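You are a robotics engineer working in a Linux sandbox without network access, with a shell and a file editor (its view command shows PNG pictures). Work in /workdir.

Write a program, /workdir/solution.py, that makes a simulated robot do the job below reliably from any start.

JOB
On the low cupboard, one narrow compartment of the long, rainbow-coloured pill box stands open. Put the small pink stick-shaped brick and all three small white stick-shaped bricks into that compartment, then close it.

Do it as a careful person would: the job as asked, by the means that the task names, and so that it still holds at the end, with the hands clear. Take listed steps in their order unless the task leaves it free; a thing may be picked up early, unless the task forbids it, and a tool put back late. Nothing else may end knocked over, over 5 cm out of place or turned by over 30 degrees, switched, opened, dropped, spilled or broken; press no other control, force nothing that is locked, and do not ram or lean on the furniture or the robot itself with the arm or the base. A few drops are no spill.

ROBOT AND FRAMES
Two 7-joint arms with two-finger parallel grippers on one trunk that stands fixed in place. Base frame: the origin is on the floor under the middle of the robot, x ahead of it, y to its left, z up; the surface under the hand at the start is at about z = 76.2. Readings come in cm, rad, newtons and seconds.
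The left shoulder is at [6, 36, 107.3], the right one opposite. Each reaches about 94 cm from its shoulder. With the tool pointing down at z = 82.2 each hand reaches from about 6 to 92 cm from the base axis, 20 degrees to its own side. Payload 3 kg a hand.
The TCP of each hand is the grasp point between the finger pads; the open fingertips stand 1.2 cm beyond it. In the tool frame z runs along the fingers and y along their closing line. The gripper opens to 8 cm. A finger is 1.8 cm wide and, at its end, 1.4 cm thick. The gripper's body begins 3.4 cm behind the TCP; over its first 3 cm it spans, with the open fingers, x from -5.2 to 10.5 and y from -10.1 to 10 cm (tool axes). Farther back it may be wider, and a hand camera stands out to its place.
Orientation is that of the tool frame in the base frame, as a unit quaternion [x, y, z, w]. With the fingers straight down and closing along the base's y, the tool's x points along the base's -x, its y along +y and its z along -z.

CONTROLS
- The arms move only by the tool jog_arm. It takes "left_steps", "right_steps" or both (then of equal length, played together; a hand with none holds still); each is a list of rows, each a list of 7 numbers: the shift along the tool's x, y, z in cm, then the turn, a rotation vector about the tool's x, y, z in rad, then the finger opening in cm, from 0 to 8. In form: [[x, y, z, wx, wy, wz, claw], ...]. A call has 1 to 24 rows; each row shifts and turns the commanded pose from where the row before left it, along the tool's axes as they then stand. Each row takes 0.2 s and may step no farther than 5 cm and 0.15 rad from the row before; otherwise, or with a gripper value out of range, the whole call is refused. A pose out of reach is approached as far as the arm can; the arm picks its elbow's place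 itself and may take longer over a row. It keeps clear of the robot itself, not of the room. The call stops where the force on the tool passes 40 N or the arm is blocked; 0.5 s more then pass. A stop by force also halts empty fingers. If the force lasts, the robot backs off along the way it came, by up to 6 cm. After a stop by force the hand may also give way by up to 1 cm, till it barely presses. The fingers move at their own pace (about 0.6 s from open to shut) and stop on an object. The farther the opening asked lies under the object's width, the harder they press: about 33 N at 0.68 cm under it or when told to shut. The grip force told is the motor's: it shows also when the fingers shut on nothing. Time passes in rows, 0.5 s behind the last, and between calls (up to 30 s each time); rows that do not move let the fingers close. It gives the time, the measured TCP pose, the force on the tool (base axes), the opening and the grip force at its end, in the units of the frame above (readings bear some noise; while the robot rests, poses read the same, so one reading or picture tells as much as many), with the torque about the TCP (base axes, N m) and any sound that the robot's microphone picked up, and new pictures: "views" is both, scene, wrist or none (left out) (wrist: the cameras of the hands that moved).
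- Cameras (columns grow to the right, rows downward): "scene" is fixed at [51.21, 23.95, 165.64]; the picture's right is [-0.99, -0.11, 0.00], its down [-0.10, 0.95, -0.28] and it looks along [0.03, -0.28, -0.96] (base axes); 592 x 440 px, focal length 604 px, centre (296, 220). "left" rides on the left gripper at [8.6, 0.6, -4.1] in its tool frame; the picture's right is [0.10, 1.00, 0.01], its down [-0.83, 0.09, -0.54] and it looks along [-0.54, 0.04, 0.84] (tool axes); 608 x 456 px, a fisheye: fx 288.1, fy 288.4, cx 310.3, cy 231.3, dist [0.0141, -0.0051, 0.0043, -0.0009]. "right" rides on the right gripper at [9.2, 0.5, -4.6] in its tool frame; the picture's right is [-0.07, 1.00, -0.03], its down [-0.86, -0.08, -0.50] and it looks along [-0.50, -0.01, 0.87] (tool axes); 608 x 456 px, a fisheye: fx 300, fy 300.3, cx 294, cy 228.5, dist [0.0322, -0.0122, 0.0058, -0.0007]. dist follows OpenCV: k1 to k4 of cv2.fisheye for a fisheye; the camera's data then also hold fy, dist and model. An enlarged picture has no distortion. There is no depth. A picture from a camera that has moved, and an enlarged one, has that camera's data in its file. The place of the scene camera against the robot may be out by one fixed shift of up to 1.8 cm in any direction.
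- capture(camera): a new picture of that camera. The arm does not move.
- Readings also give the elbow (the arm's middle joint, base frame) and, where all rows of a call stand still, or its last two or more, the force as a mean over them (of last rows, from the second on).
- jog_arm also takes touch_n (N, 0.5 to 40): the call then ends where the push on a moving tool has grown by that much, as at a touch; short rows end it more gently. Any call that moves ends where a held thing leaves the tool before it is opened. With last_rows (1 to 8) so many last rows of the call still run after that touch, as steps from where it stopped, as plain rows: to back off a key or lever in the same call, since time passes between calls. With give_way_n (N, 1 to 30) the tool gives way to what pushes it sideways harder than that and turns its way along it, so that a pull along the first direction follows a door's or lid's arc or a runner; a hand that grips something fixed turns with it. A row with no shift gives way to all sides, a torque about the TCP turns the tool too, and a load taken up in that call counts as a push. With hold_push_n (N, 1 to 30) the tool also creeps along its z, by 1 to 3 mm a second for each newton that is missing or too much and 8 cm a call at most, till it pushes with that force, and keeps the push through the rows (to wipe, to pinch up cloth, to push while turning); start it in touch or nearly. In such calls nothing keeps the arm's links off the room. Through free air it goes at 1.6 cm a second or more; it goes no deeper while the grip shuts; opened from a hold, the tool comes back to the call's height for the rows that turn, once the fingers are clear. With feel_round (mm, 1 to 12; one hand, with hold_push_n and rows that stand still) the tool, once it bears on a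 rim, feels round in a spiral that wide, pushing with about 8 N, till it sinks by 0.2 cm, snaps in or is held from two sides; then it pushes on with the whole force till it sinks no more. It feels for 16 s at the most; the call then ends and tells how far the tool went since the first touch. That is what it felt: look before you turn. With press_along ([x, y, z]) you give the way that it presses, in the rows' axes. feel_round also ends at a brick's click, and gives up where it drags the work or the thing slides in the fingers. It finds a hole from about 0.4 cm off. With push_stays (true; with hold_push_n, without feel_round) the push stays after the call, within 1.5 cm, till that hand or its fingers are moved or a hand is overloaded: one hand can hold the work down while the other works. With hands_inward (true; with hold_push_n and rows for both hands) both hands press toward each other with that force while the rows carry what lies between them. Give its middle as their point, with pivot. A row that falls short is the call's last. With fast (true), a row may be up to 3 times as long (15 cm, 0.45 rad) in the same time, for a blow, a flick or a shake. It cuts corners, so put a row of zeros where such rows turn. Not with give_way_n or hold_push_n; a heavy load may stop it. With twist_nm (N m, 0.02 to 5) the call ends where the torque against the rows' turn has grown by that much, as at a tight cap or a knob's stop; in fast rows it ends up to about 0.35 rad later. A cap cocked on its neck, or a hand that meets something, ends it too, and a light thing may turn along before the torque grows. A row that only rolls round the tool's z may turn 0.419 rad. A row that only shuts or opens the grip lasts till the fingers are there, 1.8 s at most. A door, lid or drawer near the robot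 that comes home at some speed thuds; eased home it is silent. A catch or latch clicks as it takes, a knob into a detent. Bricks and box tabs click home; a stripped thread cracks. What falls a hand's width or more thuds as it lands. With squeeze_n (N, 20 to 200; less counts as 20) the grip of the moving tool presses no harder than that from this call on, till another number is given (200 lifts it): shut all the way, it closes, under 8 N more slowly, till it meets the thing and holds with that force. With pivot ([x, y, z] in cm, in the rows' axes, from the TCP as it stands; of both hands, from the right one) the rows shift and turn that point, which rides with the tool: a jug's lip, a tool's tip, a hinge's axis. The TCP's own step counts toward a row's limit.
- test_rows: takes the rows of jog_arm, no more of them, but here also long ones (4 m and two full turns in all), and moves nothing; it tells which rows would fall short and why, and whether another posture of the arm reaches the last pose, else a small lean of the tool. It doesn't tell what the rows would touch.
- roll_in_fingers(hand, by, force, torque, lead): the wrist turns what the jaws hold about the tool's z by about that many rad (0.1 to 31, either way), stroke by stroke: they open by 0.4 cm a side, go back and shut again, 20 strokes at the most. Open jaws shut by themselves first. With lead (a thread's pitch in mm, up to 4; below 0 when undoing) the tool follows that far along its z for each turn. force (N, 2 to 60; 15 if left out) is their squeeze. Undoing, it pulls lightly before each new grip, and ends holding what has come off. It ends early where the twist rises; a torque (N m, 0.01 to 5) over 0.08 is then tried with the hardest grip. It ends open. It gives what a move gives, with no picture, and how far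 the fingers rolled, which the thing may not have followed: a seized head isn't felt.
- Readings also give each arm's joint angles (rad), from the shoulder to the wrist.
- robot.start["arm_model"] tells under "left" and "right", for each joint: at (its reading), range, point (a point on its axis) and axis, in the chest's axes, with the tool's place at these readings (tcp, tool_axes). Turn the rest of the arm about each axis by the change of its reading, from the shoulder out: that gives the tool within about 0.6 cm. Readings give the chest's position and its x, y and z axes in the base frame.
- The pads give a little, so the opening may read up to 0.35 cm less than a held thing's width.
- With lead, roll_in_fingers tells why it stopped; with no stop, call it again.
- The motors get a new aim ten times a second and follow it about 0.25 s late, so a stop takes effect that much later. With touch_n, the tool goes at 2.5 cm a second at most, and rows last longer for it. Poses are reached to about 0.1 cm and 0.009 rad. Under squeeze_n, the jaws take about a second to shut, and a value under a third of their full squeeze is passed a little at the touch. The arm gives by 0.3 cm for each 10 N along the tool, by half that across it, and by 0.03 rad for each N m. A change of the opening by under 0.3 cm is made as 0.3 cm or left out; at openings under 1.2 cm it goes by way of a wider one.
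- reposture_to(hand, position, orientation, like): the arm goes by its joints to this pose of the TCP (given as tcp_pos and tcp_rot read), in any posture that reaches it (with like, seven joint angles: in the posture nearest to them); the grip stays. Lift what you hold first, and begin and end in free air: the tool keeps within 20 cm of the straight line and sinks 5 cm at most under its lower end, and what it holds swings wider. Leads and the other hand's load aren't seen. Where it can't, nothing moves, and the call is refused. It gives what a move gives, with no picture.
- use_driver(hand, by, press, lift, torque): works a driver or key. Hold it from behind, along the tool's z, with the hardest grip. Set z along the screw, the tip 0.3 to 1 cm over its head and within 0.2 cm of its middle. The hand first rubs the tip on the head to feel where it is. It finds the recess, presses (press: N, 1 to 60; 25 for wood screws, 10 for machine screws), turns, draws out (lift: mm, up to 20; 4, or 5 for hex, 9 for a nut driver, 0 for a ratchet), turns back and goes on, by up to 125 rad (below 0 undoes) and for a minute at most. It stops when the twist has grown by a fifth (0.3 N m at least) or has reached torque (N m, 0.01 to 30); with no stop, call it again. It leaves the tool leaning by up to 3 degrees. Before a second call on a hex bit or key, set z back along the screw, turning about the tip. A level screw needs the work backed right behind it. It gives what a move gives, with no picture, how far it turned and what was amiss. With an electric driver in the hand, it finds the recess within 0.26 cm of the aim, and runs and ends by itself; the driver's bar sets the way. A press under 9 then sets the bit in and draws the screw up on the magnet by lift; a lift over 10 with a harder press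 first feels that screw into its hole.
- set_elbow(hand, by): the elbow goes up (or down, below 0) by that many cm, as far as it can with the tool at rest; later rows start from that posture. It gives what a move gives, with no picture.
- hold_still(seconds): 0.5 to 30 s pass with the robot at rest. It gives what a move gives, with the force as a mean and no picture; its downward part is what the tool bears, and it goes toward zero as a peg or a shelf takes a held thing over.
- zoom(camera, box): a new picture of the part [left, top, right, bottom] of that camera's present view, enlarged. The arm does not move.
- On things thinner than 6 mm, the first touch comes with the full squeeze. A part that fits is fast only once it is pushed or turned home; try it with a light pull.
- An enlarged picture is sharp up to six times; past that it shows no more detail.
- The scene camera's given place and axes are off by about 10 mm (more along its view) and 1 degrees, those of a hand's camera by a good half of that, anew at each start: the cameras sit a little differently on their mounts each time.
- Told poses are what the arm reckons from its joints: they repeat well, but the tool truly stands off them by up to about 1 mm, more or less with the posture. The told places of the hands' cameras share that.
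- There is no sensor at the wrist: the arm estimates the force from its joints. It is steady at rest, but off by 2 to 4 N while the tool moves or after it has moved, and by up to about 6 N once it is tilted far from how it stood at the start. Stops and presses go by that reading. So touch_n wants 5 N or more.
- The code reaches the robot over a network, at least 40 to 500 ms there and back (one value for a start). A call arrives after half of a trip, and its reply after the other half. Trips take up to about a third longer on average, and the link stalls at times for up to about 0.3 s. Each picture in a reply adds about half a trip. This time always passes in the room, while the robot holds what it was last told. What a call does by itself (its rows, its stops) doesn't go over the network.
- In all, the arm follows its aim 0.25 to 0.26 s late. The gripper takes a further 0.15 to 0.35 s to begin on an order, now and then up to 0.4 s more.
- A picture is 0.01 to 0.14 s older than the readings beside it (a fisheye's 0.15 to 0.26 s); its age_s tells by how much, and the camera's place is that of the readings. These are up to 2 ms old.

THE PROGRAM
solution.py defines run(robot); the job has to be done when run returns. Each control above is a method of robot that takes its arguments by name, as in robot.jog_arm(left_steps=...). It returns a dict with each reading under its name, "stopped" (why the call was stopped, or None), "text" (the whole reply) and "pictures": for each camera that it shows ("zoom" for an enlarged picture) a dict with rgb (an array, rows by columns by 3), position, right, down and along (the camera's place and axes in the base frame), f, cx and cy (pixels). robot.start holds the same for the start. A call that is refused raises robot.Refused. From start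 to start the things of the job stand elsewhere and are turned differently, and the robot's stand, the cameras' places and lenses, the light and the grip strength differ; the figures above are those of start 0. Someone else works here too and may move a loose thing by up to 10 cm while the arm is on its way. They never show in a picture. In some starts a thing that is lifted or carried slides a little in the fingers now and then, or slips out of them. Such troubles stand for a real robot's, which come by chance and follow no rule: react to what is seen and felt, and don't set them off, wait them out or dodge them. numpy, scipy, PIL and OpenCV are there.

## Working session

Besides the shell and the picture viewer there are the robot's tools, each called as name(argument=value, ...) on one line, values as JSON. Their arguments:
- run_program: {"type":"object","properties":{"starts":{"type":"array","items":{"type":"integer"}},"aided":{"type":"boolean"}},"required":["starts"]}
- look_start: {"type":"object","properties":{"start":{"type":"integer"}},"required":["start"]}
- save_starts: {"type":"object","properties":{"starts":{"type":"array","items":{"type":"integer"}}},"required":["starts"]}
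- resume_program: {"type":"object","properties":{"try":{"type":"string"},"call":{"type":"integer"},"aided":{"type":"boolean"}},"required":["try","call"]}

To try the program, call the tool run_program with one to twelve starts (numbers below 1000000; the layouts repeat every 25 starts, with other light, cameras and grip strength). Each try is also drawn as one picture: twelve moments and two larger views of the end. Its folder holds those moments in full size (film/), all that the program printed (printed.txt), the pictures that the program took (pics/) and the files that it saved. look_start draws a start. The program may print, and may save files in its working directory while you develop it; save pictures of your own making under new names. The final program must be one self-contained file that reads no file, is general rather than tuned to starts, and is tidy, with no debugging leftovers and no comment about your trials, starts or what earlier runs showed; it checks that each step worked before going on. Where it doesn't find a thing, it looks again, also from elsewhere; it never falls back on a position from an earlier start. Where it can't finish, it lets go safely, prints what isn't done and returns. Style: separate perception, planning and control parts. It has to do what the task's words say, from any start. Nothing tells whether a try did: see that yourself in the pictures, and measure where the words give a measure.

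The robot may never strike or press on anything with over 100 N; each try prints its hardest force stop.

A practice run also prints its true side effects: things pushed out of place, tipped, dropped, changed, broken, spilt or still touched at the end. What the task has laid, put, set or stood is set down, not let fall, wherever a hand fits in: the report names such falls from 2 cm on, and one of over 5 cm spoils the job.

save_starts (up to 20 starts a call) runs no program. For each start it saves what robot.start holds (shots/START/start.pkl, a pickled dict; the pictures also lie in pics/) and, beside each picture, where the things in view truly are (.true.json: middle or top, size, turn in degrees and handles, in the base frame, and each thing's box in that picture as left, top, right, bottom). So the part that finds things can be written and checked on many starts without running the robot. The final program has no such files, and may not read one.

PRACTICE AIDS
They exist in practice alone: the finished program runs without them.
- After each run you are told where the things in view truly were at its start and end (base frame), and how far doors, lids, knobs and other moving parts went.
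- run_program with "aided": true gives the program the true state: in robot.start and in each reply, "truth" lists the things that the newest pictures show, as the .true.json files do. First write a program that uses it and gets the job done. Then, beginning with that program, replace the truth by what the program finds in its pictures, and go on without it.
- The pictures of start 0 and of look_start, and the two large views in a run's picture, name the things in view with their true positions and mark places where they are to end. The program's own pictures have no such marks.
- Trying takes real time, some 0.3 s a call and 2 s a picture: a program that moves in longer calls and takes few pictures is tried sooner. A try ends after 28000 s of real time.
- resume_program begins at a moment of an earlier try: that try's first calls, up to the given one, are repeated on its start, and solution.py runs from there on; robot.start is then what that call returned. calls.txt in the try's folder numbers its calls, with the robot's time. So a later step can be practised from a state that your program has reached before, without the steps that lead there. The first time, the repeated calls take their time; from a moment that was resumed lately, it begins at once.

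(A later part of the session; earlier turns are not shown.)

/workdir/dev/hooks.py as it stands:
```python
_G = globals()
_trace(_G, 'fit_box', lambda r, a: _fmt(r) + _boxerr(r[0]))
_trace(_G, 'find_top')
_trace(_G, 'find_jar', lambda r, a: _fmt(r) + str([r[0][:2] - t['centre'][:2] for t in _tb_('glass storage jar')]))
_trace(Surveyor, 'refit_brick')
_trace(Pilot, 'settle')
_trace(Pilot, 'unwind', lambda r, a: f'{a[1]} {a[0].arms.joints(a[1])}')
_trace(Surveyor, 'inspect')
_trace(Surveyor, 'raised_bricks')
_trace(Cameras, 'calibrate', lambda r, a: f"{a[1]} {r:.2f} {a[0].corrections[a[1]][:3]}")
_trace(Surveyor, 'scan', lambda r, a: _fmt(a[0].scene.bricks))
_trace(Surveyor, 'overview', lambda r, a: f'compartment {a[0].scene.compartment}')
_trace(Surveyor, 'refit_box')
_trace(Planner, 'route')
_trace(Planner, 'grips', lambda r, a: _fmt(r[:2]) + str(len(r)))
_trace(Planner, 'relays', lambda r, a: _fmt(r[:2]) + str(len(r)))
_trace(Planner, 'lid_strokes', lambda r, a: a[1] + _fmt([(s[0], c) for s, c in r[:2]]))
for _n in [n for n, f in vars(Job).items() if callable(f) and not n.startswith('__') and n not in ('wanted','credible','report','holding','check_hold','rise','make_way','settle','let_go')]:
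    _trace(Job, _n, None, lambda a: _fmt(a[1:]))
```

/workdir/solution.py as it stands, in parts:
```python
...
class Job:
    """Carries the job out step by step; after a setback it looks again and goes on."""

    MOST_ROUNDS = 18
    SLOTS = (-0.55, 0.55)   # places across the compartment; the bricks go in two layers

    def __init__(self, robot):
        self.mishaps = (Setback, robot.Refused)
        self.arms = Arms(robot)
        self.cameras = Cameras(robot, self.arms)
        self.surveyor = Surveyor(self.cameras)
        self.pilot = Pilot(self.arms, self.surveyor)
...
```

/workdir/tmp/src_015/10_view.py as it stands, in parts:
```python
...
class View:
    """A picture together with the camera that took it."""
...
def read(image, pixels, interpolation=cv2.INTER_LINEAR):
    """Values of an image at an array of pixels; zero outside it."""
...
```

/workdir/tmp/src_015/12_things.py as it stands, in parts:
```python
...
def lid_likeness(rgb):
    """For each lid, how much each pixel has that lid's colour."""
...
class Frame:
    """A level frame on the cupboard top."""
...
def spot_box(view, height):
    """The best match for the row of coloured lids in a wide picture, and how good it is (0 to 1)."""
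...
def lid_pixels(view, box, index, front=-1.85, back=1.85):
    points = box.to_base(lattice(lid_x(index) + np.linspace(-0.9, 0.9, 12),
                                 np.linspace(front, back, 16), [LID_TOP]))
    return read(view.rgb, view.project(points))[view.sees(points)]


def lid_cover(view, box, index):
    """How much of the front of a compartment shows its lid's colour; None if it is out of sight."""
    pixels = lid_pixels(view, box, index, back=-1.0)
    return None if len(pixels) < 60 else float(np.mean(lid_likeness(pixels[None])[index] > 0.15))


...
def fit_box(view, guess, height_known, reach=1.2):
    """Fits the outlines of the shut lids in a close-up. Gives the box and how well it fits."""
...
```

```bash
cd /workdir && cat src/11_edges.py && sed -n 20,85p src/00_head.py && cat runs/021_start710/pics/100_zoom.json
```

```text
def edge_probes(edges, count):
    """Points along picture edges (start, end, a point inside) and their outward normals."""
    start, end, inside = np.moveaxis(edges, -2, 0)
    normal = (end - start)[..., ::-1] * [1, -1]
    normal /= np.maximum(np.linalg.norm(normal, axis=-1, keepdims=True), 1e-9)
    normal *= np.sign(np.sum(normal * (start - inside), axis=-1, keepdims=True))
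    share = np.linspace(0, 1, count)[:, None]
    return start[..., None, :] * (1 - share) + end[..., None, :] * share, normal[..., None, :]


def fit_edges(model, images, guess, spread, reaches, least_drop, count=10):
    """Fits a model's edges to the places where images fall off from bright inside to dark outside.

    model(params) gives the edges in pixels, and images holds one image for each edge. The params
    are tied to the guess by their spread. Gives the params and the share of probes that fit.
    """
    params = guess = np.array(guess, float)
    agreeing = 0.0
    for reach in reaches:
        points, normals = edge_probes(model(params), count)
        offsets = np.linspace(-1.4, 1.4, 57) * reach
        pixels = points[:, :, None] + normals[:, :, None] * offsets[:, None]
        profile = np.array([read(image, row) for image, row in zip(images, pixels)])
        windows = np.lib.stride_tricks.sliding_window_view(profile, 17, axis=2)
        kernel = np.sin(np.linspace(0, 2 * np.pi, 19))[1:-1]
        drop = windows @ kernel / kernel[:8].sum()
        found = points + normals * offsets[8:-8][drop.argmax(axis=2)][..., None]
        sizes = np.array([image.shape[1::-1] for image in images])[:, None, None]
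        inside = np.all((pixels >= 0) & (pixels <= sizes - 1), axis=(2, 3))
        weight = inside * np.clip(drop.max(axis=2) / least_drop - 0.5, 0, 1)

        def misses(trial):
            return np.sum((edge_probes(model(trial), count)[0] - found) * normals, axis=2) * 4 / reach

        def residuals(trial):
            miss = misses(trial)
            softened = np.sign(miss) * np.sqrt(np.log1p(miss ** 2))
            return np.concatenate([(softened * weight).ravel(), (trial - guess) / spread])

        params = least_squares(residuals, params, x_scale=spread, max_nfev=15).x
        agreeing = np.sum((np.abs(misses(params)) < 2) * weight) / max(inside.sum(), inside.size / 2)
    return params, agreeing


# ======================================================================================
# Perception: where a hand camera truly sits
# ======================================================================================

def pad_edges(side, gap):
    """The edges of a black finger pad that its hand camera sees, in the tool frame."""
    x, top, tip, pad, link = FINGER_HALF_WIDTH, -0.56, 0.99, 0.937, 0.862
    edges = np.array([
        [[x, 0.15, tip], [x, 0.8, tip], [x, 0.5, 0.5]],
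        [[x, pad, -0.45], [x, pad, 0.8], [x, 0.5, 0.2]],
        [[0.7, link, top], [-0.7, link, top], [0.0, 0.5, top]],
        [[-x, 0.1, top], [-x, 0.75, top], [0.0, 0.4, top]],
        [[-x, 0.0, -0.5], [-x, 0.0, -0.15], [0.0, 0.0, -0.3]]])
    return (edges + [0, gap / 2, 0]) * [1, side, 1]


def remounted(view, correction):
    """The view with its camera shifted and turned along and about its own axes."""
    moved = copy.copy(view)
    moved.position = view.position + correction[:3] @ view.axes
    moved.axes = rotation(correction[3:]).T @ view.axes
    return moved


def fit_mounting(views, edges):
    """The correction of a hand camera that puts the pads where its close-ups of them show them."""
    darkness = [-np.log(view.rgb.mean(axis=2) + 8) + 6 for view in views]
    span = np.arange(-2.0, 2.01, 0.16)
    shifts = lattice(span, span, span[::2])
    contrast = 0.0
    for view, image, edge in zip(views, darkness, edges):
        points, normals = edge_probes(view.project(edge - (shifts @ view.axes)[:, None, None]), 4)
        blurred = cv2.GaussianBlur(image, (0, 0), 3)
        step = normals * view.focal[0] * 0.016
        inner, outer = read(blurred, points - step), read(blurred, points + step)
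        contrast += np.where(outer > 0, np.clip(inner - outer, -0.6, 0.6), 0).sum(axis=(1, 2))

    def model(correction):
        return np.concatenate([remounted(v, correction).project(e) for v, e in zip(views, edges)])

    guess = np.concatenate([shifts[contrast.argmax()], np.zeros(3)])
    images = [image for image, edge in zip(darkness, edges) for _ in edge]
    return fit_edges(model, images, guess, [1, 1, 1, 0.004, 0.004, 0.004], (18, 10, 6, 5), 0.25)


HANDS = ("left", "right")
CAMERAS = (*HANDS, "scene")
UP = np.array([0.0, 0.0, 1.0])
FISHEYE_LIMIT = 1.12            # widest angle from a hand camera's axis that shows anything

# The job
WANTED = {"pink": 1, "white": 3}
NOMINAL_TOP = 76.2              # first guess at the height of the cupboard top; it is then measured
TOP_SIZE = (42.0, 90.0)         # depth and length of the cupboard top
BRICK_LENGTH, BRICK_WIDTH, BRICK_HEIGHT = 2.8, 0.7, 0.6
BRICK_BODY = 0.47               # its height without the studs
WALL_GAP = 0.5                  # between the top's rear edge and the wall
JAR_RADIUS, JAR_HEIGHT = 5.0, 18.0
CLUTTER_HEIGHT = 2.4            # of the trays, the scale and whatever else lies about

# The pill box in its own frame: origin on the cupboard under its middle, x from the red lid to
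# the purple one, y toward the hinges.
LID_HUES = (2, 24, 52, 130, 203, 245, 295)
PITCH = 2.6
LID_HALF_WIDTH, TAB_FRONT, LID_BACK = 1.22, -2.4, 2.1
RIM_HEIGHT, LID_TOP = 2.2, 2.55
HINGE = np.array([0.0, 2.1, 2.38])
LID_LENGTH, LID_WIDE_OPEN = 4.55, np.radians(125)

# The hand in the tool frame
FINGERTIP, FINGER_HALF_WIDTH = 1.23, 0.875
HAND_CAMERA = np.array([8.8, 0.0, -4.4])
FULL_GAP, RELEASE_GAP, EMPTY_GAP = 8.0, 1.3, 0.25
SQUEEZE = 25                    # N


# ======================================================================================
# Geometry
# ======================================================================================

def wrap(angle, period=2 * np.pi):
    return (angle + period / 2) % period - period / 2


def heading(yaw):
    return np.array([np.cos(yaw), np.sin(yaw), 0.0])


def rotation(vector):
    return Rotation.from_rotvec(vector).as_matrix()


def rotation_vector(matrix):
    return Rotation.from_matrix(matrix).as_rotvec()


def turned(yaw):
    cos, sin = np.cos(yaw), np.sin(yaw)
    return np.array([[cos, -sin, 0.0], [sin, cos, 0.0], [0.0, 0.0, 1.0]])


def at_height(xy, height):
    xy = np.asarray(xy, float)[..., :2]
    return np.concatenate([xy, np.broadcast_to(height, xy.shape[:-1])[..., None]], axis=-1)


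def lattice(*ranges):
    """All combinations of the given values, one to a row."""
    return np.stack(np.meshgrid(*ranges, indexing="ij"), axis=-1).reshape(-1, len(ranges)).astype(float)


{"position": [66.12, 2.45, 85.36], "right": [-0.4715, -0.8816, 0.0228], "down": [-0.6387, 0.3592, 0.6806], "along": [-0.6082, 0.3063, -0.7323], "f": 252.0, "cx": 335.5, "cy": 224.8, "age_s": 0.202}
```

```bash
cd /workdir && cat > tmp/g.py <<'E'
exec(open('/workdir/dev/lib.py').read())
def load(d,n):
    f=glob.glob(f'/workdir/runs/{d}/pics/{int(n):03d}_*.png')[0]
    p=json.load(open(f[:-3]+'json')); p['rgb']=cv2.imread(f)[...,::-1].copy(); return View(p)
ims=[]
for n in (66,100,107,113):
    v=load('021_start710',n)
    g=Frame(np.array([56.5,7.9,77.0]),np.radians(58))
    g2,s=spot_box(v,77.0)
    print(n,'spot',g2,s)
    for gg in (g,g2):
        b,q=fit_box(v,gg,True); b2,q2=fit_box(v,b,True)
        print('  covers',[None if (c:=lid_cover(v,gg,i)) is None else round(c,2) for i in range(7)],b,round(q,2),round(q2,2))
    for i in range(7):
        px=lid_pixels(v,b2,i); hsv=cv2.cvtColor(px[None]/255,cv2.COLOR_RGB2HSV)[0]; print('    ',i,np.median(hsv,axis=0),np.median(px,axis=0))
    L=lid_likeness(v.rgb); m=np.clip(sum(L),0,1)
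    ims.append(np.hstack([v.rgb[180:420,:,::-1],np.dstack([m*255]*3)[180:420]]))
cv2.imwrite('tmp/a.png',np.vstack(ims))
E
python tmp/g.py
```

```text
66 spot Frame(origin=array([56.4,  7.6, 77. ]), yaw=np.float64(1.0471975511965976), scale=1.0) 0.4550804
  covers [0.03, 0.56, 0.7, 0.0, 0.92, 0.9, 0.75] Frame(origin=array([56.07,  7.79, 77.  ]), yaw=np.float64(1.013107489041877), scale=np.float64(0.9767371986919312)) 0.75 0.72
  covers [0.05, 0.4, 0.8, 0.0, 1.0, 1.0, 0.92] Frame(origin=array([56.07,  7.79, 77.  ]), yaw=np.float64(1.013010111640196), scale=np.float64(0.9771263402397365)) 0.76 0.72
     0 [7.51 0.12 0.7 ] [179.28 159.86 157.64]
     1 [24.7   0.65  0.46] [118.14  73.65  40.32]
     2 [47.56  0.29  0.26] [65.96 64.61 33.19]
     3 [42.21  0.24  0.06] [15.88 14.67 11.98]
     4 [203.14   0.54   0.21] [23.62 41.83 53.58]
     5 [243.91   0.47   0.19] [28.53 26.92 48.  ]
     6 [301.97   0.4    0.2 ] [51.55 31.   50.32]
100 spot Frame(origin=array([57.2,  8. , 77. ]), yaw=np.float64(1.0471975511965976), scale=1.0) 0.49526715
  covers [0.1, 0.27, 0.57, 0.0, 1.0, 0.92, 0.83] Frame(origin=array([57.15,  7.65, 77.  ]), yaw=np.float64(1.0224646414201684), scale=np.float64(1.0594982079504849)) 0.86 0.8
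  covers [0.12, 0.2, 0.56, 0.0, 1.0, 1.0, 1.0] Frame(origin=array([57.15,  7.66, 77.  ]), yaw=np.float64(1.0225081534124663), scale=np.float64(1.0583008902897395)) 0.83 0.8
     0 [352.7    0.13   0.72] [184.45 161.18 165.04]
     1 [26.18  0.47  0.48] [122.89  86.28  63.58]
     2 [51.11  0.43  0.47] [121.12 112.91  59.64]
     3 [48.22  0.28  0.18] [46.81 21.52 29.63]
     4 [206.19   0.46   0.27] [21.46 47.12 67.96]
     5 [239.5    0.61   0.32] [32.07 32.44 82.81]
     6 [284.17   0.55   0.31] [68.29 36.49 79.53]
107 spot Frame(origin=array([57.6,  8. , 77. ]), yaw=np.float64(1.0471975511965976), scale=1.0) 0.478552
  covers [0.08, 0.31, 0.39, 0.0, 0.89, 0.99, 0.9] Frame(origin=array([57.25,  7.55, 77.  ]), yaw=np.float64(1.02098858354232), scale=np.float64(1.0492985440333484)) 0.94 0.76
  covers [0.16, 0.26, 0.52, 0.0, 0.92, 1.0, 1.0] Frame(origin=array([57.27,  7.64, 77.  ]), yaw=np.float64(1.0192207191054667), scale=np.float64(1.0397001551582419)) 0.76 0.76
     0 [352.24   0.13   0.76] [192.59 171.71 175.3 ]
     1 [26.52  0.57  0.51] [130.27  88.16  54.76]
     2 [51.32  0.4   0.51] [130.63 122.22  70.89]
     3 [39.9   0.28  0.13] [33.71 19.12 23.64]
     4 [205.12   0.38   0.25] [23.58 49.51 64.96]
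     5 [239.51   0.6    0.35] [35.34 35.33 87.98]
     6 [284.22   0.55   0.33] [71.67 39.7  82.99]
113 spot Frame(origin=array([57.6,  8. , 77. ]), yaw=np.float64(1.0471975511965976), scale=1.0) 0.47396302
  covers [0.08, 0.28, 0.38, 0.0, 0.89, 0.98, 0.9] Frame(origin=array([56.5,  7.9, 77. ]), yaw=np.float64(1.0122909661567112), scale=1.0) 0.0 0.0
  covers [0.13, 0.25, 0.48, 0.0, 0.92, 1.0, 1.0] Frame(origin=array([57.27,  7.63, 77.  ]), yaw=np.float64(1.0191454458689713), scale=np.float64(1.0408739997832857)) 0.76 0.76
     0 [352.14   0.13   0.82] [209.91 185.07 189.01]
     1 [26.51  0.56  0.55] [140.49  96.76  61.95]
     2 [51.23  0.41  0.55] [140.22 132.18  77.78]
     3 [39.4   0.3   0.16] [39.9  22.67 25.68]
     4 [205.72   0.38   0.31] [26.04 54.82 78.84]
     5 [239.47   0.6    0.37] [39.   39.14 95.03]
     6 [284.14   0.54   0.36] [78.4  43.48 90.78][ WARN:0@2.399] global loadsave.cpp:1063 imwrite_ Unsupported depth image for selected encoder is fallbacked to CV_8U.
```

View /workdir/tmp/a.png

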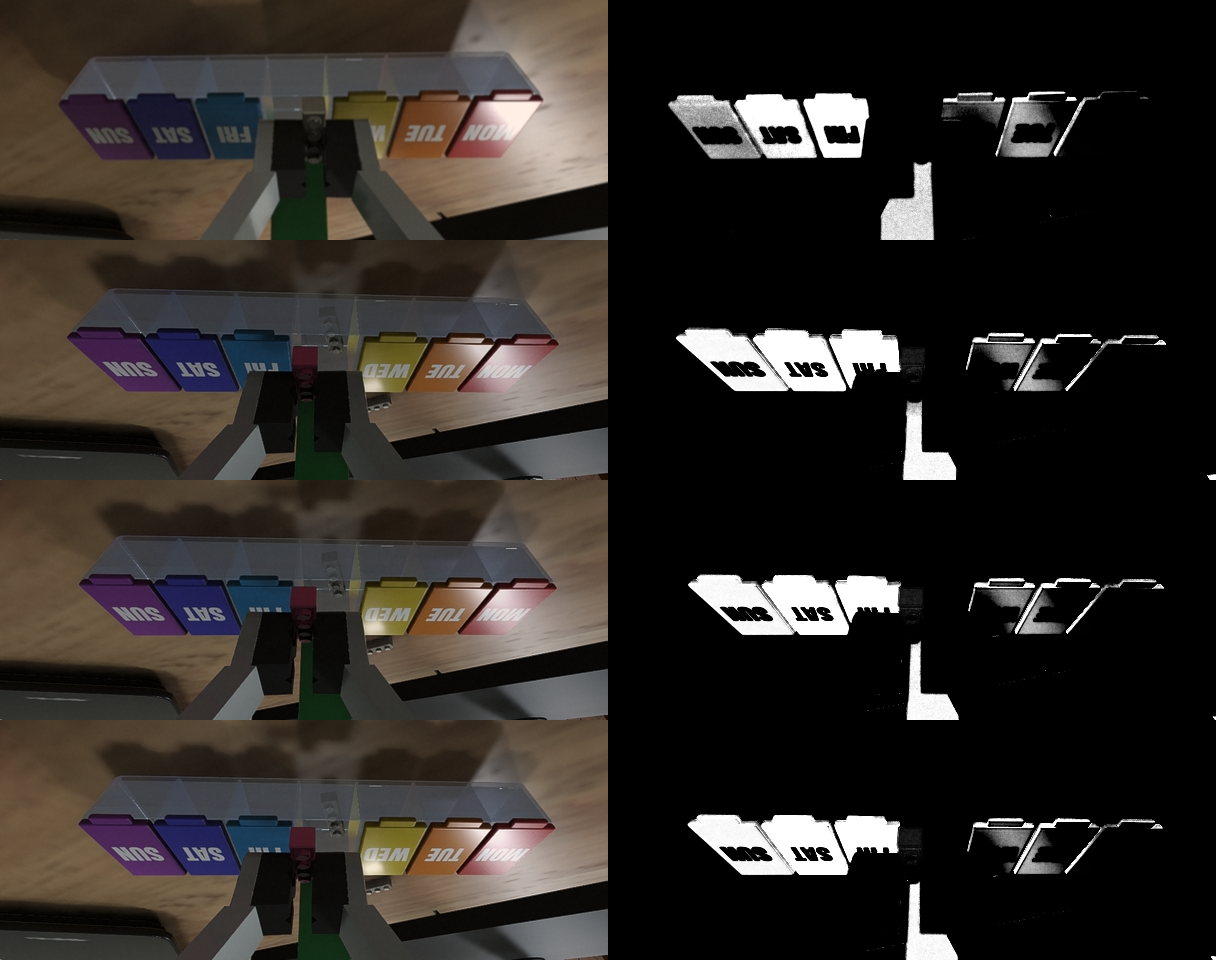

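```bash
cd /workdir && cat dev/build.py && ls dev && python dev/build.py && sed -i 's/MOST_ROUNDS = 18/MOST_ROUNDS = 2/' solution.py
```

```text
import glob,sys
s=''.join(open(f).read() for f in sorted(glob.glob('/workdir/src/*.py')))
if 'final' not in sys.argv:
    s+=open('/workdir/dev/wrap.py').read().replace('exec(_HOOKS)',open('/workdir/dev/hooks.py').read())
open(sys.argv[sys.argv.index('-o')+1] if '-o' in sys.argv else '/workdir/solution.py','w').write(s)
compile(s,'solution.py','exec'); print(len(s.split('\n')),'lines')
base.py
boxfalse.py
boxh.py
boxmove.py
boxov.py
boxset.py
boxtest.py
boxtune.py
brickset.py
bricktest.py
build.py
casts.py
droptest.py
ed.py
fing.py
hardset.py
hardtest.py
hooks.py
iktest.py
kdebug.py
kin.py
lib.py
mont.py
montage.py
ortho0.py
ov.py
overtest.py
raisedtest.py
rel.py
scanlook.py
scantest.py
scenes.py
show.py
t.py
t10.py
t11.py
t12.py
t13.py
t14.py
t15.py
t16.py
t17.py
t18.py
t19.py
t2.py
t3.py
t4.py
t5.py
t6.py
t7.py
t8.py
t9.py
t_cal.py
tints.py
touch.py
wrap.py
wristcheck.py
1914 lines
```

run_program(starts=[710], aided=true)

```text
start 710: the program ran to its end; ended at 248 s after 143 calls; force stops 0; side effects: none; picture: runs/022_start710/film.png
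truly, at the start (base frame, cm): four-stud brick middle [68.0, -26.0, 77.2], turned -40.0 degrees; parts box top [56.5, 8.0, 77.0], turned 58.0 degrees; four-stud brick middle [65.6, 24.9, 77.2], turned 149.0 degrees; four-stud brick middle [39.6, -20.1, 77.2], turned -76.0 degrees; four-stud brick middle [46.8, 9.6, 77.2], turned 92.0 degrees; flip middle [53.6, 9.8, 81.0], turned to 125.0 degrees (shut 0.0, open 125.0); lid middle [53.2, -25.6, 93.6], turned -105.0 degrees; glass storage jar middle [53.2, -25.6, 85.1], turned -105.0 degrees; square brick middle [68.5, -14.4, 77.6], turned 87.0 degrees; square brick middle [66.1, 35.5, 77.6], turned 82.0 degrees; wide brick middle [65.8, 39.3, 77.6], turned 85.0 degrees; three-stud brick middle [71.3, -14.5, 77.6], turned 82.0 degrees; wide brick middle [66.3, 31.6, 77.6], turned 106.0 degrees; square brick middle [68.4, 35.3, 77.6], turned 81.0 degrees; sorting tray middle [68.6, 35.5, 78.0], turned 92.0 degrees; wide brick middle [68.5, 39.2, 77.6], turned 96.0 degrees
truly, at the end (base frame, cm): four-stud brick middle [56.5, 7.9, 78.2], turned -48.0 degrees; parts box top [56.5, 8.0, 77.0], turned 58.0 degrees; four-stud brick middle [56.6, 7.5, 77.6], turned -22.0 degrees; four-stud brick middle [57.0, 8.5, 77.6], turned -31.0 degrees; four-stud brick middle [46.0, 7.6, 77.2], turned 150.0 degrees; flip middle [53.6, 9.8, 81.0], turned to 125.0 degrees (shut 0.0, open 125.0); lid middle [53.2, -25.6, 93.6], turned -105.0 degrees
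truly, parts that move: flip turns from 0 (shut) to 125 (open) degrees: 125 at the start, 125 to 125 on the way, 125 at the end; flip turns from 0 (shut) to 125 (open) degrees: 125 at the start, 125 to 125 on the way, 125 at the end; flip turns from 0 (shut) to 125 (open) degrees: -0 at the start, -0 to -0 on the way, -0 at the end; flip turns from 0 (shut) to 125 (open) degrees: -0 at the start, -0 to -0 on the way, -0 at the end; flip turns from 0 (shut) to 125 (open) degrees: -0 at the start, -0 to -0 on the way, -0 at the end; flip turns from 0 (shut) to 125 (open) degrees: -0 at the start, -0 to -0 on the way, -0 at the end; flip turns from 0 (shut) to 125 (open) degrees: -0 at the start, -0 to -0 on the way, -0 at the end; flip turns from 0 (shut) to 125 (open) degrees: -0 at the start, -0 to -0 on the way, -0 at the end
Looking again: a white brick is not where it was seen
Looking again: the pill box is never seen twice in the same place
Not done: a white brick is not in the compartment; the lid is not shut.
```

```bash
cd /workdir && cat dev/hooks.py && grep -n -i -E "box|calib|mount" runs/022_start710/log.txt | cut -c1-200 | head -70
```

```text
_G = globals()
_trace(_G, 'fit_box', lambda r, a: _fmt(r) + _boxerr(r[0]))
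_trace(_G, 'find_top')
_trace(_G, 'find_jar', lambda r, a: _fmt(r) + str([r[0][:2] - t['centre'][:2] for t in _tb_('glass storage jar')]))
_trace(Surveyor, 'refit_brick')
_trace(Pilot, 'settle')
_trace(Pilot, 'unwind', lambda r, a: f'{a[1]} {a[0].arms.joints(a[1])}')
_trace(Surveyor, 'inspect')
_trace(Surveyor, 'raised_bricks')
_trace(Cameras, 'calibrate', lambda r, a: f"{a[1]} {r:.2f} {a[0].corrections[a[1]][:3]}")
_trace(Surveyor, 'scan', lambda r, a: _fmt(a[0].scene.bricks))
_trace(Surveyor, 'overview', lambda r, a: f'compartment {a[0].scene.compartment}')
_trace(Surveyor, 'refit_box')
_trace(Planner, 'route')
_trace(Planner, 'grips', lambda r, a: _fmt(r[:2]) + str(len(r)))
_trace(Planner, 'relays', lambda r, a: _fmt(r[:2]) + str(len(r)))
_trace(Planner, 'lid_strokes', lambda r, a: a[1] + _fmt([(s[0], c) for s, c in r[:2]]))
for _n in [n for n, f in vars(Job).items() if callable(f) and not n.startswith('__') and n not in ('wanted','credible','report','holding','check_hold','rise','make_way','settle','let_go')]:
    _trace(Job, _n, None, lambda a: _fmt(a[1:]))
4:[2]    calibrate left 1.00 [-0.36 -0.38 -0.35] (0.1s)
5:[4]    calibrate right 1.00 [0.   0.57 1.22] (0.1s)
6:[5]     fit_box [F([56.6   7.94 76.99] 58.2 s1.000), 1.00]err[ 0.1  -0.06  0.15] 0.2 (0.2s)
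20:[12]     fit_box [F([56.61  7.83 77.13] 58.2 s1.000), 0.90]err[ 0.11 -0.17  0.29] 0.2 (0.1s)
51:[30]     fit_box [F([56.58  7.8  77.16] 58.2 s1.000), 0.91]err[ 0.08 -0.2   0.32] 0.2 (0.1s)
81:[52]      fit_box [F([56.61  7.96 76.89] 58.3 s0.994), 0.84]err[ 0.11 -0.04  0.05] 0.3 (0.1s)
82:[52]     refit_box . (0.1s)
112:[71]      fit_box [F([56.57  8.09 76.89] 58.5 s0.991), 0.89]err[0.07 0.09 0.05] 0.5 (0.1s)
113:[71]     refit_box . (0.1s)
148:[94]      fit_box [F([56.6   7.91 76.92] 58.3 s0.998), 0.90]err[ 0.1  -0.09  0.08] 0.3 (0.1s)
149:[94]     refit_box . (0.1s)
178:[112]      fit_box [F([56.6   7.91 76.91] 58.3 s0.998), 0.00]err[ 0.1  -0.09  0.07] 0.3 (0.1s)
179:[116]      fit_box [F([56.91  7.94 76.91] 58.2 s0.995), 0.86]err[ 0.41 -0.06  0.07] 0.2 (0.2s)
180:[116]     refit_box None (0.6s)
183:[118]      fit_box [F([56.91  7.94 76.91] 58.2 s0.995), 0.00]err[ 0.41 -0.06  0.07] 0.2 (0.0s)
184:[122]      fit_box [F([56.91  7.94 76.91] 58.3 s0.995), 0.83]err[ 0.41 -0.06  0.07] 0.3 (0.2s)
185:[122]     refit_box None (0.6s)
188:[124]      fit_box [F([56.91  7.94 76.91] 58.3 s0.995), 0.00]err[ 0.41 -0.06  0.07] 0.3 (0.0s)
189:[128]      fit_box [F([56.91  7.95 76.91] 58.2 s0.995), 0.83]err[ 0.41 -0.05  0.07] 0.2 (0.2s)
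190:[128]     refit_box None (0.6s)
193:[130]      fit_box [F([56.91  7.95 76.91] 58.2 s0.995), 0.00]err[ 0.41 -0.05  0.07] 0.2 (0.0s)
194:[134]      fit_box [F([56.91  7.95 76.91] 58.2 s0.995), 0.83]err[ 0.41 -0.05  0.07] 0.2 (0.2s)
195:[134]     refit_box None (0.6s)
196:[134]     ! put_in the pill box is never seen twice in the same place
197:[134]    ! stow the pill box is never seen twice in the same place
198:[134]   ! work the pill box is never seen twice in the same place
```

```bash
cd /workdir && cat src/22_plan.py
```

```text
# ======================================================================================
# Planning: paths, grips, and where to let go
# ======================================================================================

def path_length(steps):
    """How far the outer parts of the hand travel in steps of (x, y, z, yaw, lean)."""
    return np.linalg.norm(steps * [1, 1, 1, 12, 16], axis=-1)


def route_length(waypoints):
    return path_length(np.diff(waypoints, axis=0)).sum()


def spaced(waypoints, count):
    """Evenly spaced poses along waypoints, the first one left out."""
    along = np.concatenate([[0], np.cumsum(path_length(np.diff(waypoints, axis=0)) + 1e-9)])
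    wanted = np.linspace(0, along[-1], count + 1)[1:]
    return np.stack([np.interp(wanted, along, column) for column in np.transpose(waypoints)], axis=1)


def tip_depth(lean):
    """How far the lowest edge of the fingertips lies under the TCP."""
    return FINGERTIP * np.cos(lean) + FINGER_HALF_WIDTH * abs(np.sin(lean))


def pinch_pose(point, yaw, lean):
    """The pose whose fingertips reach down to a point with the lowest part of their pads."""
    pad = tool_axes(yaw, lean) @ [-0.55 * np.clip(lean / 0.4, -1, 1), 0, FINGERTIP - 0.2]
    return Pose(at_height(point - pad, point[2] + tip_depth(lean)), yaw, lean)


def carried(pose, old, new):
    """A pose that was planned for a thing's old frame, shifted and turned along to its new one."""
    turn = wrap(new.yaw - old.yaw, np.pi)
    position = new.origin + turned(turn) @ (pose.position - old.origin)
    return Pose(at_height(position, pose.position[2]), pose.yaw + turn, pose.lean)


def windings(yaw, period=np.pi):
    """The equivalents of a heading that a wrist may be able to turn to."""
    return np.arange(wrap(yaw - period / 2 + 1.6, period) + period / 2 - 1.6, 2 * np.pi + 1.6, period)


@dataclass(frozen=True)
class Grip:
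    hand: str
    pose: Pose              # with the fingertips down on what the brick lies on
    gap: float
    skew: float             # of the brick against the pads; a small one is pressed straight
    direct: bool            # whether the brick can go into the box without another grip
    brick: Brick


class Planner:
    """Chooses poses and paths; it reads the scene and the arms' state and moves nothing."""

    LEANS = np.radians([0, 7, -7, 14, -14, 21, -21, 28, 35, 42, 49])
    SKEWS = np.radians([0, 10, -10, 20, -20, 30, -30, 50, -50, 60, -60, 70, -70, 80, -80, 90])
    SELF_RIGHTING = np.radians(35)
    HOVER = 3.7             # height of the fingertips while they look at a brick or carry it
    OVER_LID, OVER_JAR = 10.0, JAR_HEIGHT + 4.5
    LEAST_CLEARANCE, GOOD_CLEARANCE = 0.3, 2.0

    def __init__(self, arms, scene):
        self.arms, self.scene = arms, scene

    @classmethod
    def above(cls, pose):
        return pose.moved(UP * cls.HOVER)

    def clearance(self, hand, joints, gap, at_work=False, with_other=False):
        centres, radii = self.arms.models[hand].shape(joints, gap)
        lifts = np.linspace(0, self.HOVER, 5) if at_work else [0]
        least = np.min([self.scene.clearance(centres + lift * UP, radii, at_work) for lift in lifts], axis=0)
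        if with_other:
            other = other_hand(hand)
            others, sizes = self.arms.models[other].shape(self.arms.joints(other)[None], FULL_GAP)
            mine, theirs = radii > 2, sizes > 2
            for centre, size in zip(others[0, theirs], sizes[theirs]):
                gaps = np.linalg.norm(centres[:, mine] - centre, axis=2) - radii[mine] - size - 4
                least = np.minimum(least, gaps.min(axis=1))
        return least

    def _ahead(self, hand):
        """A pose in the middle of a hand's range, from which the wrist winds either way."""
        return np.array([48, 20 if hand == "left" else -20, self.scene.height + self.OVER_JAR, np.pi, 0])

    def effort(self, hand, poses, gap, at_work=True):
        """What it costs a hand to take up each of some poses; infinite where it cannot."""
        goals = np.array([pose.values for pose in poses])
        start = self.arms.aim[hand].values
        ahead = np.tile(self._ahead(hand), (len(goals), 1))
        shares = np.linspace(0, 1, 7)[1:, None]
        paths = np.concatenate([start + (ahead - start)[:, None] * shares,
                                ahead[:, None] + (goals - ahead)[:, None] * shares,
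                                goals[:, None], goals[:, None]], axis=1)
        postures, spare = self.arms.models[hand].follow(self.arms.joints(hand), paths)
        clearance, spare = np.zeros(len(goals)), spare[:, -1]
        if (spare > 0).any():
            clearance[spare > 0] = self.clearance(hand, postures[spare > 0, -1], gap, at_work)
        cost = (2.0 * np.maximum(self.GOOD_CLEARANCE - clearance, 0) ** 2 + 20.0 * np.maximum(0.8 - clearance, 0)
                + 25.0 * np.maximum(0.45 - spare, 0) ** 2 + 0.01 * path_length(goals - start))
        return np.where(clearance > self.LEAST_CLEARANCE, cost, np.inf)

    def route(self, hand, goal, gap, carrying, onward):
        """Waypoints to a goal that keep the arm clear, also at the poses that follow it; or None."""
        start, end = self.arms.aim[hand].values, goal.values
        margin, best = self.LEAST_CLEARANCE - 0.2, None
        for routes in self._routes(hand, start, end, carrying):
            if carrying:
                routes.sort(key=self._carrying_cost)
            for batch in filter(None, (routes[:1], routes[1:40], routes[40:])):
                count = int(max(route_length(way) for way in batch) / 1.3) + 4
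                paths = np.array([[start, *spaced(way, count - 1), *(pose.values for pose in onward)] for way in batch])
                postures, spare = self.arms.models[hand].follow(self.arms.joints(hand), paths)
                for index in np.flatnonzero(spare.min(axis=1) > min(spare[0, 0], 0) - 0.03):
                    centres, radii = self.arms.models[hand].shape(postures[index, count - 1:], gap)
                    if (self.scene.tall_distance(centres) - radii).min() < self.LEAST_CLEARANCE - 0.1:
                        continue
                    left = self._margin(hand, paths[index, :count], postures[index, :count], spare[index, :count], gap)
                    if left > margin:
                        margin, best = left, [Pose.of(values) for values in batch[index][1:]]
                    if margin == np.inf:
                        return best
            if carrying and margin > 0.8:
                break
        return best

    def _margin(self, hand, path, postures, spare, gap):
        """The room that is left where a path is tighter than its ends need; infinite if it is nowhere."""
        clearance = self.clearance(hand, postures, gap, with_other=True)
        from_ends = np.minimum(path_length(path - path[0]) / 8 + clearance[0],
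                               path_length(path - path[-1]) / 8 + clearance[-1])
        cramped = spare.min() < min(spare[0], spare[-1], 0.2) - 0.03
        return clearance[clearance < np.minimum(from_ends - 0.15, 1.6)].min(
            initial=0.6 + 6 * max(spare.min(), 0) if cramped else np.inf)

    def _carrying_cost(self, way):
        """Over bare wood is the best way, since a brick that slips there can be picked up again."""
        points = at_height(spaced(way, 50), self.scene.height)
        room = np.minimum(self.scene.low_distance(points), self.scene.edge_distance(points) - 2)
        return route_length(way) * (1 + 6 * np.mean(room < 1.0))

    def _routes(self, hand, start, end, carrying):
        """Groups of waypoint lists to try: the low ones first, those that leave or arrive aslant last."""
        def over(height, stops, first=start, last=end):
            aloft = [[*via[:2], height, *via[3:]] for via in (first, *stops, last)]
            return np.array([start, first, *aloft, last, end])

        span, vias = np.arange(-18, 19, 4.5), [()]
        for middle in (start + end) / 2 + lattice(span, span, [0], [0], [0]):
            if not carrying or self.scene.edge_distance(middle[:3]) > 2:
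                vias += [(middle,), ([*middle[:3], *start[3:]], [*middle[:3], *end[3:]])]
        low, ahead = max(start[2], end[2]), self._ahead(hand)
        ahead = [] if carrying and self.scene.edge_distance(ahead[:3]) < 2 else [ahead]
        heights = sorted({max(low, self.scene.height + rise) for rise in (self.OVER_LID, self.OVER_JAR)})
        if carrying:
            heights.insert(0, low)
        elif path_length(end - start) < 8:
            yield [np.array([start, end])]
        for height in heights:
            yield sorted((over(height, stops) for stops in vias), key=route_length)
        yield [np.array([start, end]), over(heights[-1], ahead)]
        asides = sorted(lattice([-9, 0, 9], [-9, 0, 9], [1, 9], [-0.7, 0, 0.7], [0]), key=path_length)
        yield [over(heights[-1], ahead, first=start + aside) for aside in asides]
        yield [over(heights[-1], ahead, last=end + aside) for aside in asides]

    def wandering(self, hand):
        """How far an arm's joints have wandered from the posture that it would take up directly."""
        model = self.arms.models[hand]
        path = spaced([self.arms.first_aim[hand].values, self.arms.aim[hand].values], 20)
        postures, spare = model.follow(model.rest, path[None])
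        return (self.arms.joints(hand) - postures[0, -1]) * (spare[0, -1] > 0)

    def easier_posture(self, hand):
        """A step back from a posture that has wandered, with the tool in place; None if there is none."""
        joints, wandering = self.arms.joints(hand), self.wandering(hand)
        guess = joints - wandering / max(np.abs(wandering).max() / 0.5, 1)
        postures, spare = self.arms.models[hand].follow(guess, np.tile(self.arms.aim[hand].values, (1, 2, 1)))
        sweep = np.linspace(joints, postures[0, -1], 7)
        clear = self.clearance(hand, sweep, self.arms.gap(hand), with_other=True).min() > self.GOOD_CLEARANCE
        return sweep[-1] if clear and spare[0, -1] > 0 and np.abs(sweep[-1] - joints).max() > 0.2 else None

    def _drop_poses(self, lean, across=0.0):
        point = self.scene.opening.to_base([across, 0, LID_TOP])
        return [pinch_pose(point, yaw, lean) for yaw in windings(self.scene.box.yaw + np.pi / 2)]

    def _drop_effort(self, hand, poses):
        behind_lid = [np.sin(pose.yaw - self.scene.box.yaw) > 0 for pose in poses]
        both = self.effort(hand, poses + [self.before_box(pose) for pose in poses], RELEASE_GAP)
        return both.reshape(2, -1).max(axis=0) + 1.5 * np.array(behind_lid)

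    def before_box(self, drop):
        """Where the hand stops to look: over the front of the compartment, its camera not too low."""
        upright = replace(drop, lean=max(drop.lean, -0.13))
        return upright.moved(turned(self.scene.box.yaw) @ [0, -2.0, self.HOVER - LID_TOP])

    def drops(self, hand, lean, across):
        """Poses that hold a brick over the compartment, the best first; a little askew if need be."""
        poses = [pose for tilt in (0, 0.12, -0.12) for pose in self._drop_poses(lean + tilt, across)]
        return ranked(poses, self._drop_effort(hand, poses) + [60 * abs(pose.lean - lean) for pose in poses])

    def _drop_costs(self, hand):
        """For each lean, the least cost of bringing a brick that is held so over the compartment."""
        poses = [pose for lean in self.LEANS for pose in self._drop_poses(lean)]
        return self._drop_effort(hand, poses).reshape(len(self.LEANS), -1).min(axis=1)

    def _hidden(self, brick, poses):
        """The share of a brick that other things hide from the camera of a hand hovering over each pose."""
        eyes = np.array([self.above(pose).to_base(HAND_CAMERA) for pose in poses])
        spots = brick.frame.to_base(lattice([-1.2, -0.4, 0.4, 1.2], [0], [BRICK_BODY]))
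        rays = spots + (eyes[:, None] - spots) * np.linspace(0.05, 0.3, 6)[:, None, None, None]
        return (self.scene.low_distance(rays, brick) < 0).any(axis=0).mean(axis=1)

    def _pinches(self, brick, skew):
        """Poses for taking a brick at a skew, each with the opening and the cost that its room gives."""
        cos, sin = np.cos(skew), abs(np.sin(skew))
        width = min((BRICK_WIDTH + 2.0 * sin) / max(cos, 0.1), BRICK_LENGTH * sin + BRICK_WIDTH * cos)
        centred = [pinch_pose(brick.frame.origin, yaw, lean)
                   for lean in self.LEANS for yaw in windings(brick.frame.yaw - skew)]
        offsets = (0.0,) if abs(skew) < self.SELF_RIGHTING else (0.0, -0.5 * sin ** 4, 0.5 * sin ** 4)
        choices, hidden = [], self._hidden(brick, centred)
        for offset, play in itertools.product(offsets, (0.9, 0.6)):
            poses = [pose.moved(offset * heading(pose.yaw)) for pose in centred]
            corners = finger_corners(width + play)
            room = self.scene.low_distance(np.array([pose.to_base(corners) for pose in poses]), brick).min(axis=1)
            costs = (7.0 * np.maximum(0.8 - room, 0) ** 2 + 20 * (room < 0.1)
                     + 2 * abs(offset) + 2 * (0.9 - play) + 6 * hidden)
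            choices.append([(pose, width + play, cost) for pose, cost in zip(poses, costs)])
        return [min(choice, key=lambda option: option[2]) for choice in zip(*choices)]

    def grips(self, bricks, failed):
        """Ways to take one of some bricks, the best first; those like a failed one come late."""
        drop_costs = {hand: dict(zip(self.LEANS, self._drop_costs(hand))) for hand in HANDS}
        least = {hand: min(drop_costs[hand].values()) for hand in HANDS}
        grips, costs = [], []
        for skew, brick in itertools.product(self.SKEWS, bricks):
            straightens = abs(skew) < self.SELF_RIGHTING
            skew_cost = 4 * abs(skew) if straightens else 2 + 6 * (np.pi / 2 - abs(skew))
            if min(costs, default=np.inf) < skew_cost + 5.0 * (not straightens):
                continue
            poses, gaps, room_costs = zip(*self._pinches(brick, skew))
            for hand in HANDS:
                relayed = 5.0 + min(least[hand], max(least[other_hand(hand)], 4.0))
                for pose, gap, cost in zip(poses, gaps, self.effort(hand, poses, max(gaps)) + room_costs):
                    onward = drop_costs[hand][pose.lean] + 3 * abs(pose.lean) if straightens else np.inf
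                    failures = sum(np.linalg.norm(pose.position - old.position) < 1.5
                                   and abs(wrap(pose.yaw - old.yaw, np.pi)) < 0.3 for old in failed)
                    grips.append(Grip(hand, pose, gap, skew, onward < relayed, brick))
                    costs.append(cost + skew_cost + min(onward, relayed) + 3 * abs(pose.lean)
                                 + 1.0 * (hand != self.arms.busy) + 8.0 * failures)
        return ranked(grips, costs)

    def still_fits(self, grip, pose):
        """Whether a grip that is corrected to a pose stays near its plan, and as clear of the box."""
        planned, room = (self.scene.box_distance(at.to_base(finger_corners(grip.gap))).min()
                         for at in (grip.pose, pose))
        return path_length(pose.values - grip.pose.values) < 1.2 and room > min(planned - 0.15, 0.4)

    def relays(self, grip):
        """Poses to set a held brick down at so that it can be taken afresh, the best first."""
        scene = self.scene
        spots = scene.top.to_base(lattice(np.arange(-16, 17, 2.5), np.arange(-40, 41, 2.5), [0]))
        room = np.minimum(scene.low_distance(spots), scene.edge_distance(spots))
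        awkward = (0.03 * np.linalg.norm(spots - grip.pose.position, axis=1)
                   + 0.02 * np.linalg.norm(spots - scene.box.origin, axis=1) + np.maximum(5.5 - room, 0)
                   + 0.3 * np.maximum(14 - scene.tall_distance(spots), 0))
        chosen = [index for index in np.argsort(awkward) if room[index] > 3.5][:100]
        layings = [(index, yaw) for index in chosen for yaw in windings(0.0, np.pi / 6)]
        retake = np.full(len(layings), np.inf)
        for hand in HANDS:
            drop_costs = self._drop_costs(hand) + 6 * np.abs(self.LEANS)
            lean = self.LEANS[drop_costs.argmin()]
            for turn in {grip.skew, grip.skew - np.pi * np.sign(grip.skew)}:
                poses = [pinch_pose(spots[index], yaw + turn, lean) for index, yaw in layings]
                cost = self.effort(hand, poses, 2.0) + drop_costs.min() + 1.0 * (hand != grip.hand)
                retake = np.minimum(retake, cost)
        poses = [pinch_pose(spots[index], yaw, grip.pose.lean) for index, yaw in layings]
        return ranked(poses, self.effort(grip.hand, poses, grip.gap) + retake + awkward[[i for i, _ in layings]])

    def lid_strokes(self, hand):
        """Lists of poses that swing the lid down with shut fingers, the best first."""
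        strokes = [self.lid_stroke(yaw, lean) for lean in self.LEANS[:-2]
                   for yaw in windings(self.scene.box.yaw + np.pi / 2)]
        without_lid = Planner(self.arms, replace(self.scene, lid_angle=0.0))
        efforts = without_lid.effort(hand, [pose for stroke in strokes for pose in stroke], 0.0)
        costs = efforts.reshape(len(strokes), -1).max(axis=1) + [4 * abs(s[0].lean) for s in strokes]
        return list(zip(ranked(strokes, costs), np.sort(costs)))

    def lid_stroke(self, yaw, lean):
        """The fingers' front edge follows the lid round its hinge, so that it hardly rubs on it."""
        opening, axes = self.scene.opening, tool_axes(yaw, lean)
        facing = -np.sign(np.sin(yaw - opening.yaw))
        edge = axes @ [facing * FINGER_HALF_WIDTH, 0, FINGERTIP]
        upright = np.pi / 2 + facing * lean
        overlap = 1.1
        stroke = []
        for angle in np.linspace(self.scene.lid_angle, np.radians(14), 14):
            along = lid_axes(angle)
            point = HINGE + LID_LENGTH * along[1] + 0.17 * along[2] - overlap * lid_axes(min(angle, upright))[1]
            stroke.append(Pose(opening.to_base(point) - edge, yaw, lean))
        lowest = opening.to_base([0, 0, LID_TOP])[2] + tip_depth(lean) + 0.6
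        stroke = [pose.moved(UP * max(lowest - pose.position[2], 0)) for pose in stroke]
        behind = stroke[0].moved(turned(opening.yaw) @ [0, 1.0, 0])
        return [behind.moved(-3.5 * axes[:, 2]), behind, *stroke]

    def over_lid(self, pose):
        """The pose moved to where its camera has the box in view from above the open lid."""
        return pinch_pose(self.scene.opening.to_base([0, 1, 8.0]), pose.yaw, pose.lean)

    def viewpoints(self, target):
        """The hand that can best look down on a place from nearby, and its poses for that."""
        poses = [Pose(target + 24 * (np.sin(slant) * heading(yaw) + np.cos(slant) * UP)
                      - tool_axes(yaw, lean) @ HAND_CAMERA, yaw, lean)
                 for slant, lean in ((0.15, 0.0), (0.45, 0.0), (0.7, -0.25)) for yaw in windings(0.0, np.pi / 6)]
        oblique = 0.5 * (target[2] + 24 - np.array([pose.position[2] for pose in poses]))
        costs = {hand: self.effort(hand, poses, FULL_GAP, at_work=False) + oblique for hand in HANDS}
        hand = min(HANDS, key=lambda name: costs[name].min())
        return hand, ranked(poses, costs[hand])

    def lookouts(self, hand):
        """Poses from which a hand's camera overlooks its half of the top, the best first."""
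        top, side = self.scene.top, 1 if hand == "left" else -1
        options = lattice([-2, -8, -14, -20], [22, 28, 34, 16], [36, 30], [0, 0.5, 1])
        poses = [Pose(top.to_base([x, side * y, z]), np.pi + top.yaw * (1 - square)) for x, y, z, square in options]
        costs = self.effort(hand, poses, FULL_GAP, at_work=False) + np.abs(options - options[0]) @ [0.05, 0.1, 0.1, 1]
        return ranked(poses, costs)

    def parking(self, hand):
        """Poses near the hand's own shoulder where it is out of the other's way, the best first."""
        shoulder, side = self.arms.models[hand].points[0], 1 if hand == "left" else -1
        poses = [Pose(at_height(shoulder, self.scene.height + rise) + reach * heading(turn), np.pi + turn)
                 for reach, rise in ((39, 33), (28, 45)) for turn in side * np.radians([50, 30, 10])]
        distances = np.array([np.linalg.norm((pose.position - self.scene.box.origin)[:2]) for pose in poses])
        return ranked(poses, self.effort(hand, poses, FULL_GAP, at_work=False) - 0.1 * np.minimum(distances, 55))


def ranked(options, costs):
    return [options[index] for index in np.argsort(costs) if np.isfinite(costs[index])]


def other_hand(hand):
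    return HANDS[1 - HANDS.index(hand)]
```

```bash
cd /workdir && cat dev/boxset.py dev/boxtest.py | head -70; cat dev/ed.py; ls tmp | head -50; ls runs | tr '\n' ' '
```

```text
exec(open('/workdir/dev/lib.py').read())
import re
out=[]
for d in sorted(glob.glob('/workdir/runs/0*_start*')):
    if not os.path.exists(d+'/rec.pkl'): continue
    try:
        r=Replay(d); arms=Arms(r); cams=Cameras(r,arms)
        for h in HANDS: q=cams.calibrate(h)
    except BaseException as e:
        print(d,'skip',repr(e)); continue
    cnt=0
    for line in open(d+'/log.txt'):
        m=re.match(r'\[(\d+)\]\s+fit_box \[F\(\[(.*?)\] (\S+) s(\S+)\), (\S+)\]err\[(.*?)\] (\S+)',line)
        if not m: continue
        n=int(m[1]); o=np.array(m[2].split(),float); e=np.array(m[6].split(),float); yaw=np.radians(float(m[3])-float(m[7]))
        name=r.rec[n][1]['camera']; arms.readings=r.state(n)
        v=cams._mounted(name,View(r.reply(n)['pictures']['zoom']))
        out.append(dict(d=os.path.basename(d),n=n,name=name,view=dict(vars(v),rgb=v.rgb.astype(np.uint8)),origin=o-e,yaw=yaw,known=abs(float(m[4])-1)>1e-4 or abs(e[2])<0.03))
        cnt+=1
    print(d,cnt)
pickle.dump(out,open('/workdir/tmp/boxset.pkl','wb'))
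exec(open('/workdir/dev/lib.py').read())
D=pickle.load(open('/workdir/tmp/boxset.pkl','rb'))
rng=np.random.default_rng(0); rows=[]
for x in D:
    v=View.__new__(View); vars(v).update(x['view']); v.rgb=v.rgb.astype(np.float32)
    T=Frame(x['origin'],x['yaw']); g=Frame(x['origin']+[*rng.normal(0,.2,2),0],x['yaw']+rng.normal(0,.01))
    b,q=fit_box(v,g,True)
    e=T.to_local(b.origin); dist=np.linalg.norm(v.position-T.origin)
    rows.append((x['d'],x['n'],dist,e[0],e[1],np.degrees(wrap(b.yaw-T.yaw)),q))
pickle.dump(rows,open('/workdir/tmp/boxrows_%s.pkl'%sys.argv[1],'wb'))
A=np.array([r[2:] for r in rows])
for nm,m in (('near',A[:,0]<24),('far',A[:,0]>=24)):
    print(nm,m.sum(),'rms',np.sqrt((A[m,1:4]**2).mean(0)),'max',np.abs(A[m,1:4]).max(0),'q pct',np.percentile(A[m,4],[0,5,25,50]))
for r in rows:
    if r[6]<0.55 or r[2]<24 and (abs(r[3])>0.15 or abs(r[4])>0.25): print(r[0],r[1],np.array(r[2:]))
def sub(p,*pairs):
    p='/workdir/src/'+p if not p.startswith('/') else p; s=open(p).read()
    for a,b in zip(pairs[::2],pairs[1::2]):
        assert a in s,(p,a); s=s.replace(a,b)
    open(p,'w').write(s)
def between(p,a,b,new):
    p='/workdir/src/'+p; s=open(p).read(); i=s.index(a); j=s.index(b,i) if b else len(s)
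    open(p,'w').write(s[:i]+new+s[j:])
a.png
b.png
boxrows_a.pkl
boxrows_b.pkl
boxrows_c.pkl
boxset.pkl
brickset.pkl
cal.pkl
casts.npy
e1.py
e2.py
fb.py
g.py
hardset.pkl
k0.txt
k1.txt
k2.txt
m0.png
m12.png
m18.png
m6.png
mont.py
o2.txt
s1.txt
s2.txt
s3.txt
s4.txt
scan_new.txt
scan_old.txt
scenes.pkl
src_015
tab.py
tab2.py
002_start0 003_start14 003_start5 004_start19 004_start5 005_start7 006_start0 006_start7 007_start2 007_start7 008_start0 008_start1 008_start11 008_start13 008_start14 008_start17 008_start19 008_start5 008_start8 008_start9 009_start8 010_start1 011_start0 011_start1 011_start17 011_start19 011_start8 011_start9 012_start0 012_start10 012_start12 012_start15 012_start16 012_start18 012_start3 012_start4 012_start6 013_start11 013_start13 013_start2 014_start14 014_start5 014_start7 015_start125 015_start151 015_start177 015_start203 015_start229 015_start255 015_start281 015_start307 015_start333 015_start359 015_start385 015_start411 016_start437 016_start463 016_start489 016_start515 016_start541 016_start567 016_start593 016_start619 017_start567 017_start619 020_start567 020_start619 020_start642 020_start667 021_start692 021_start710 021_start738 021_start767 022_start710 
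```

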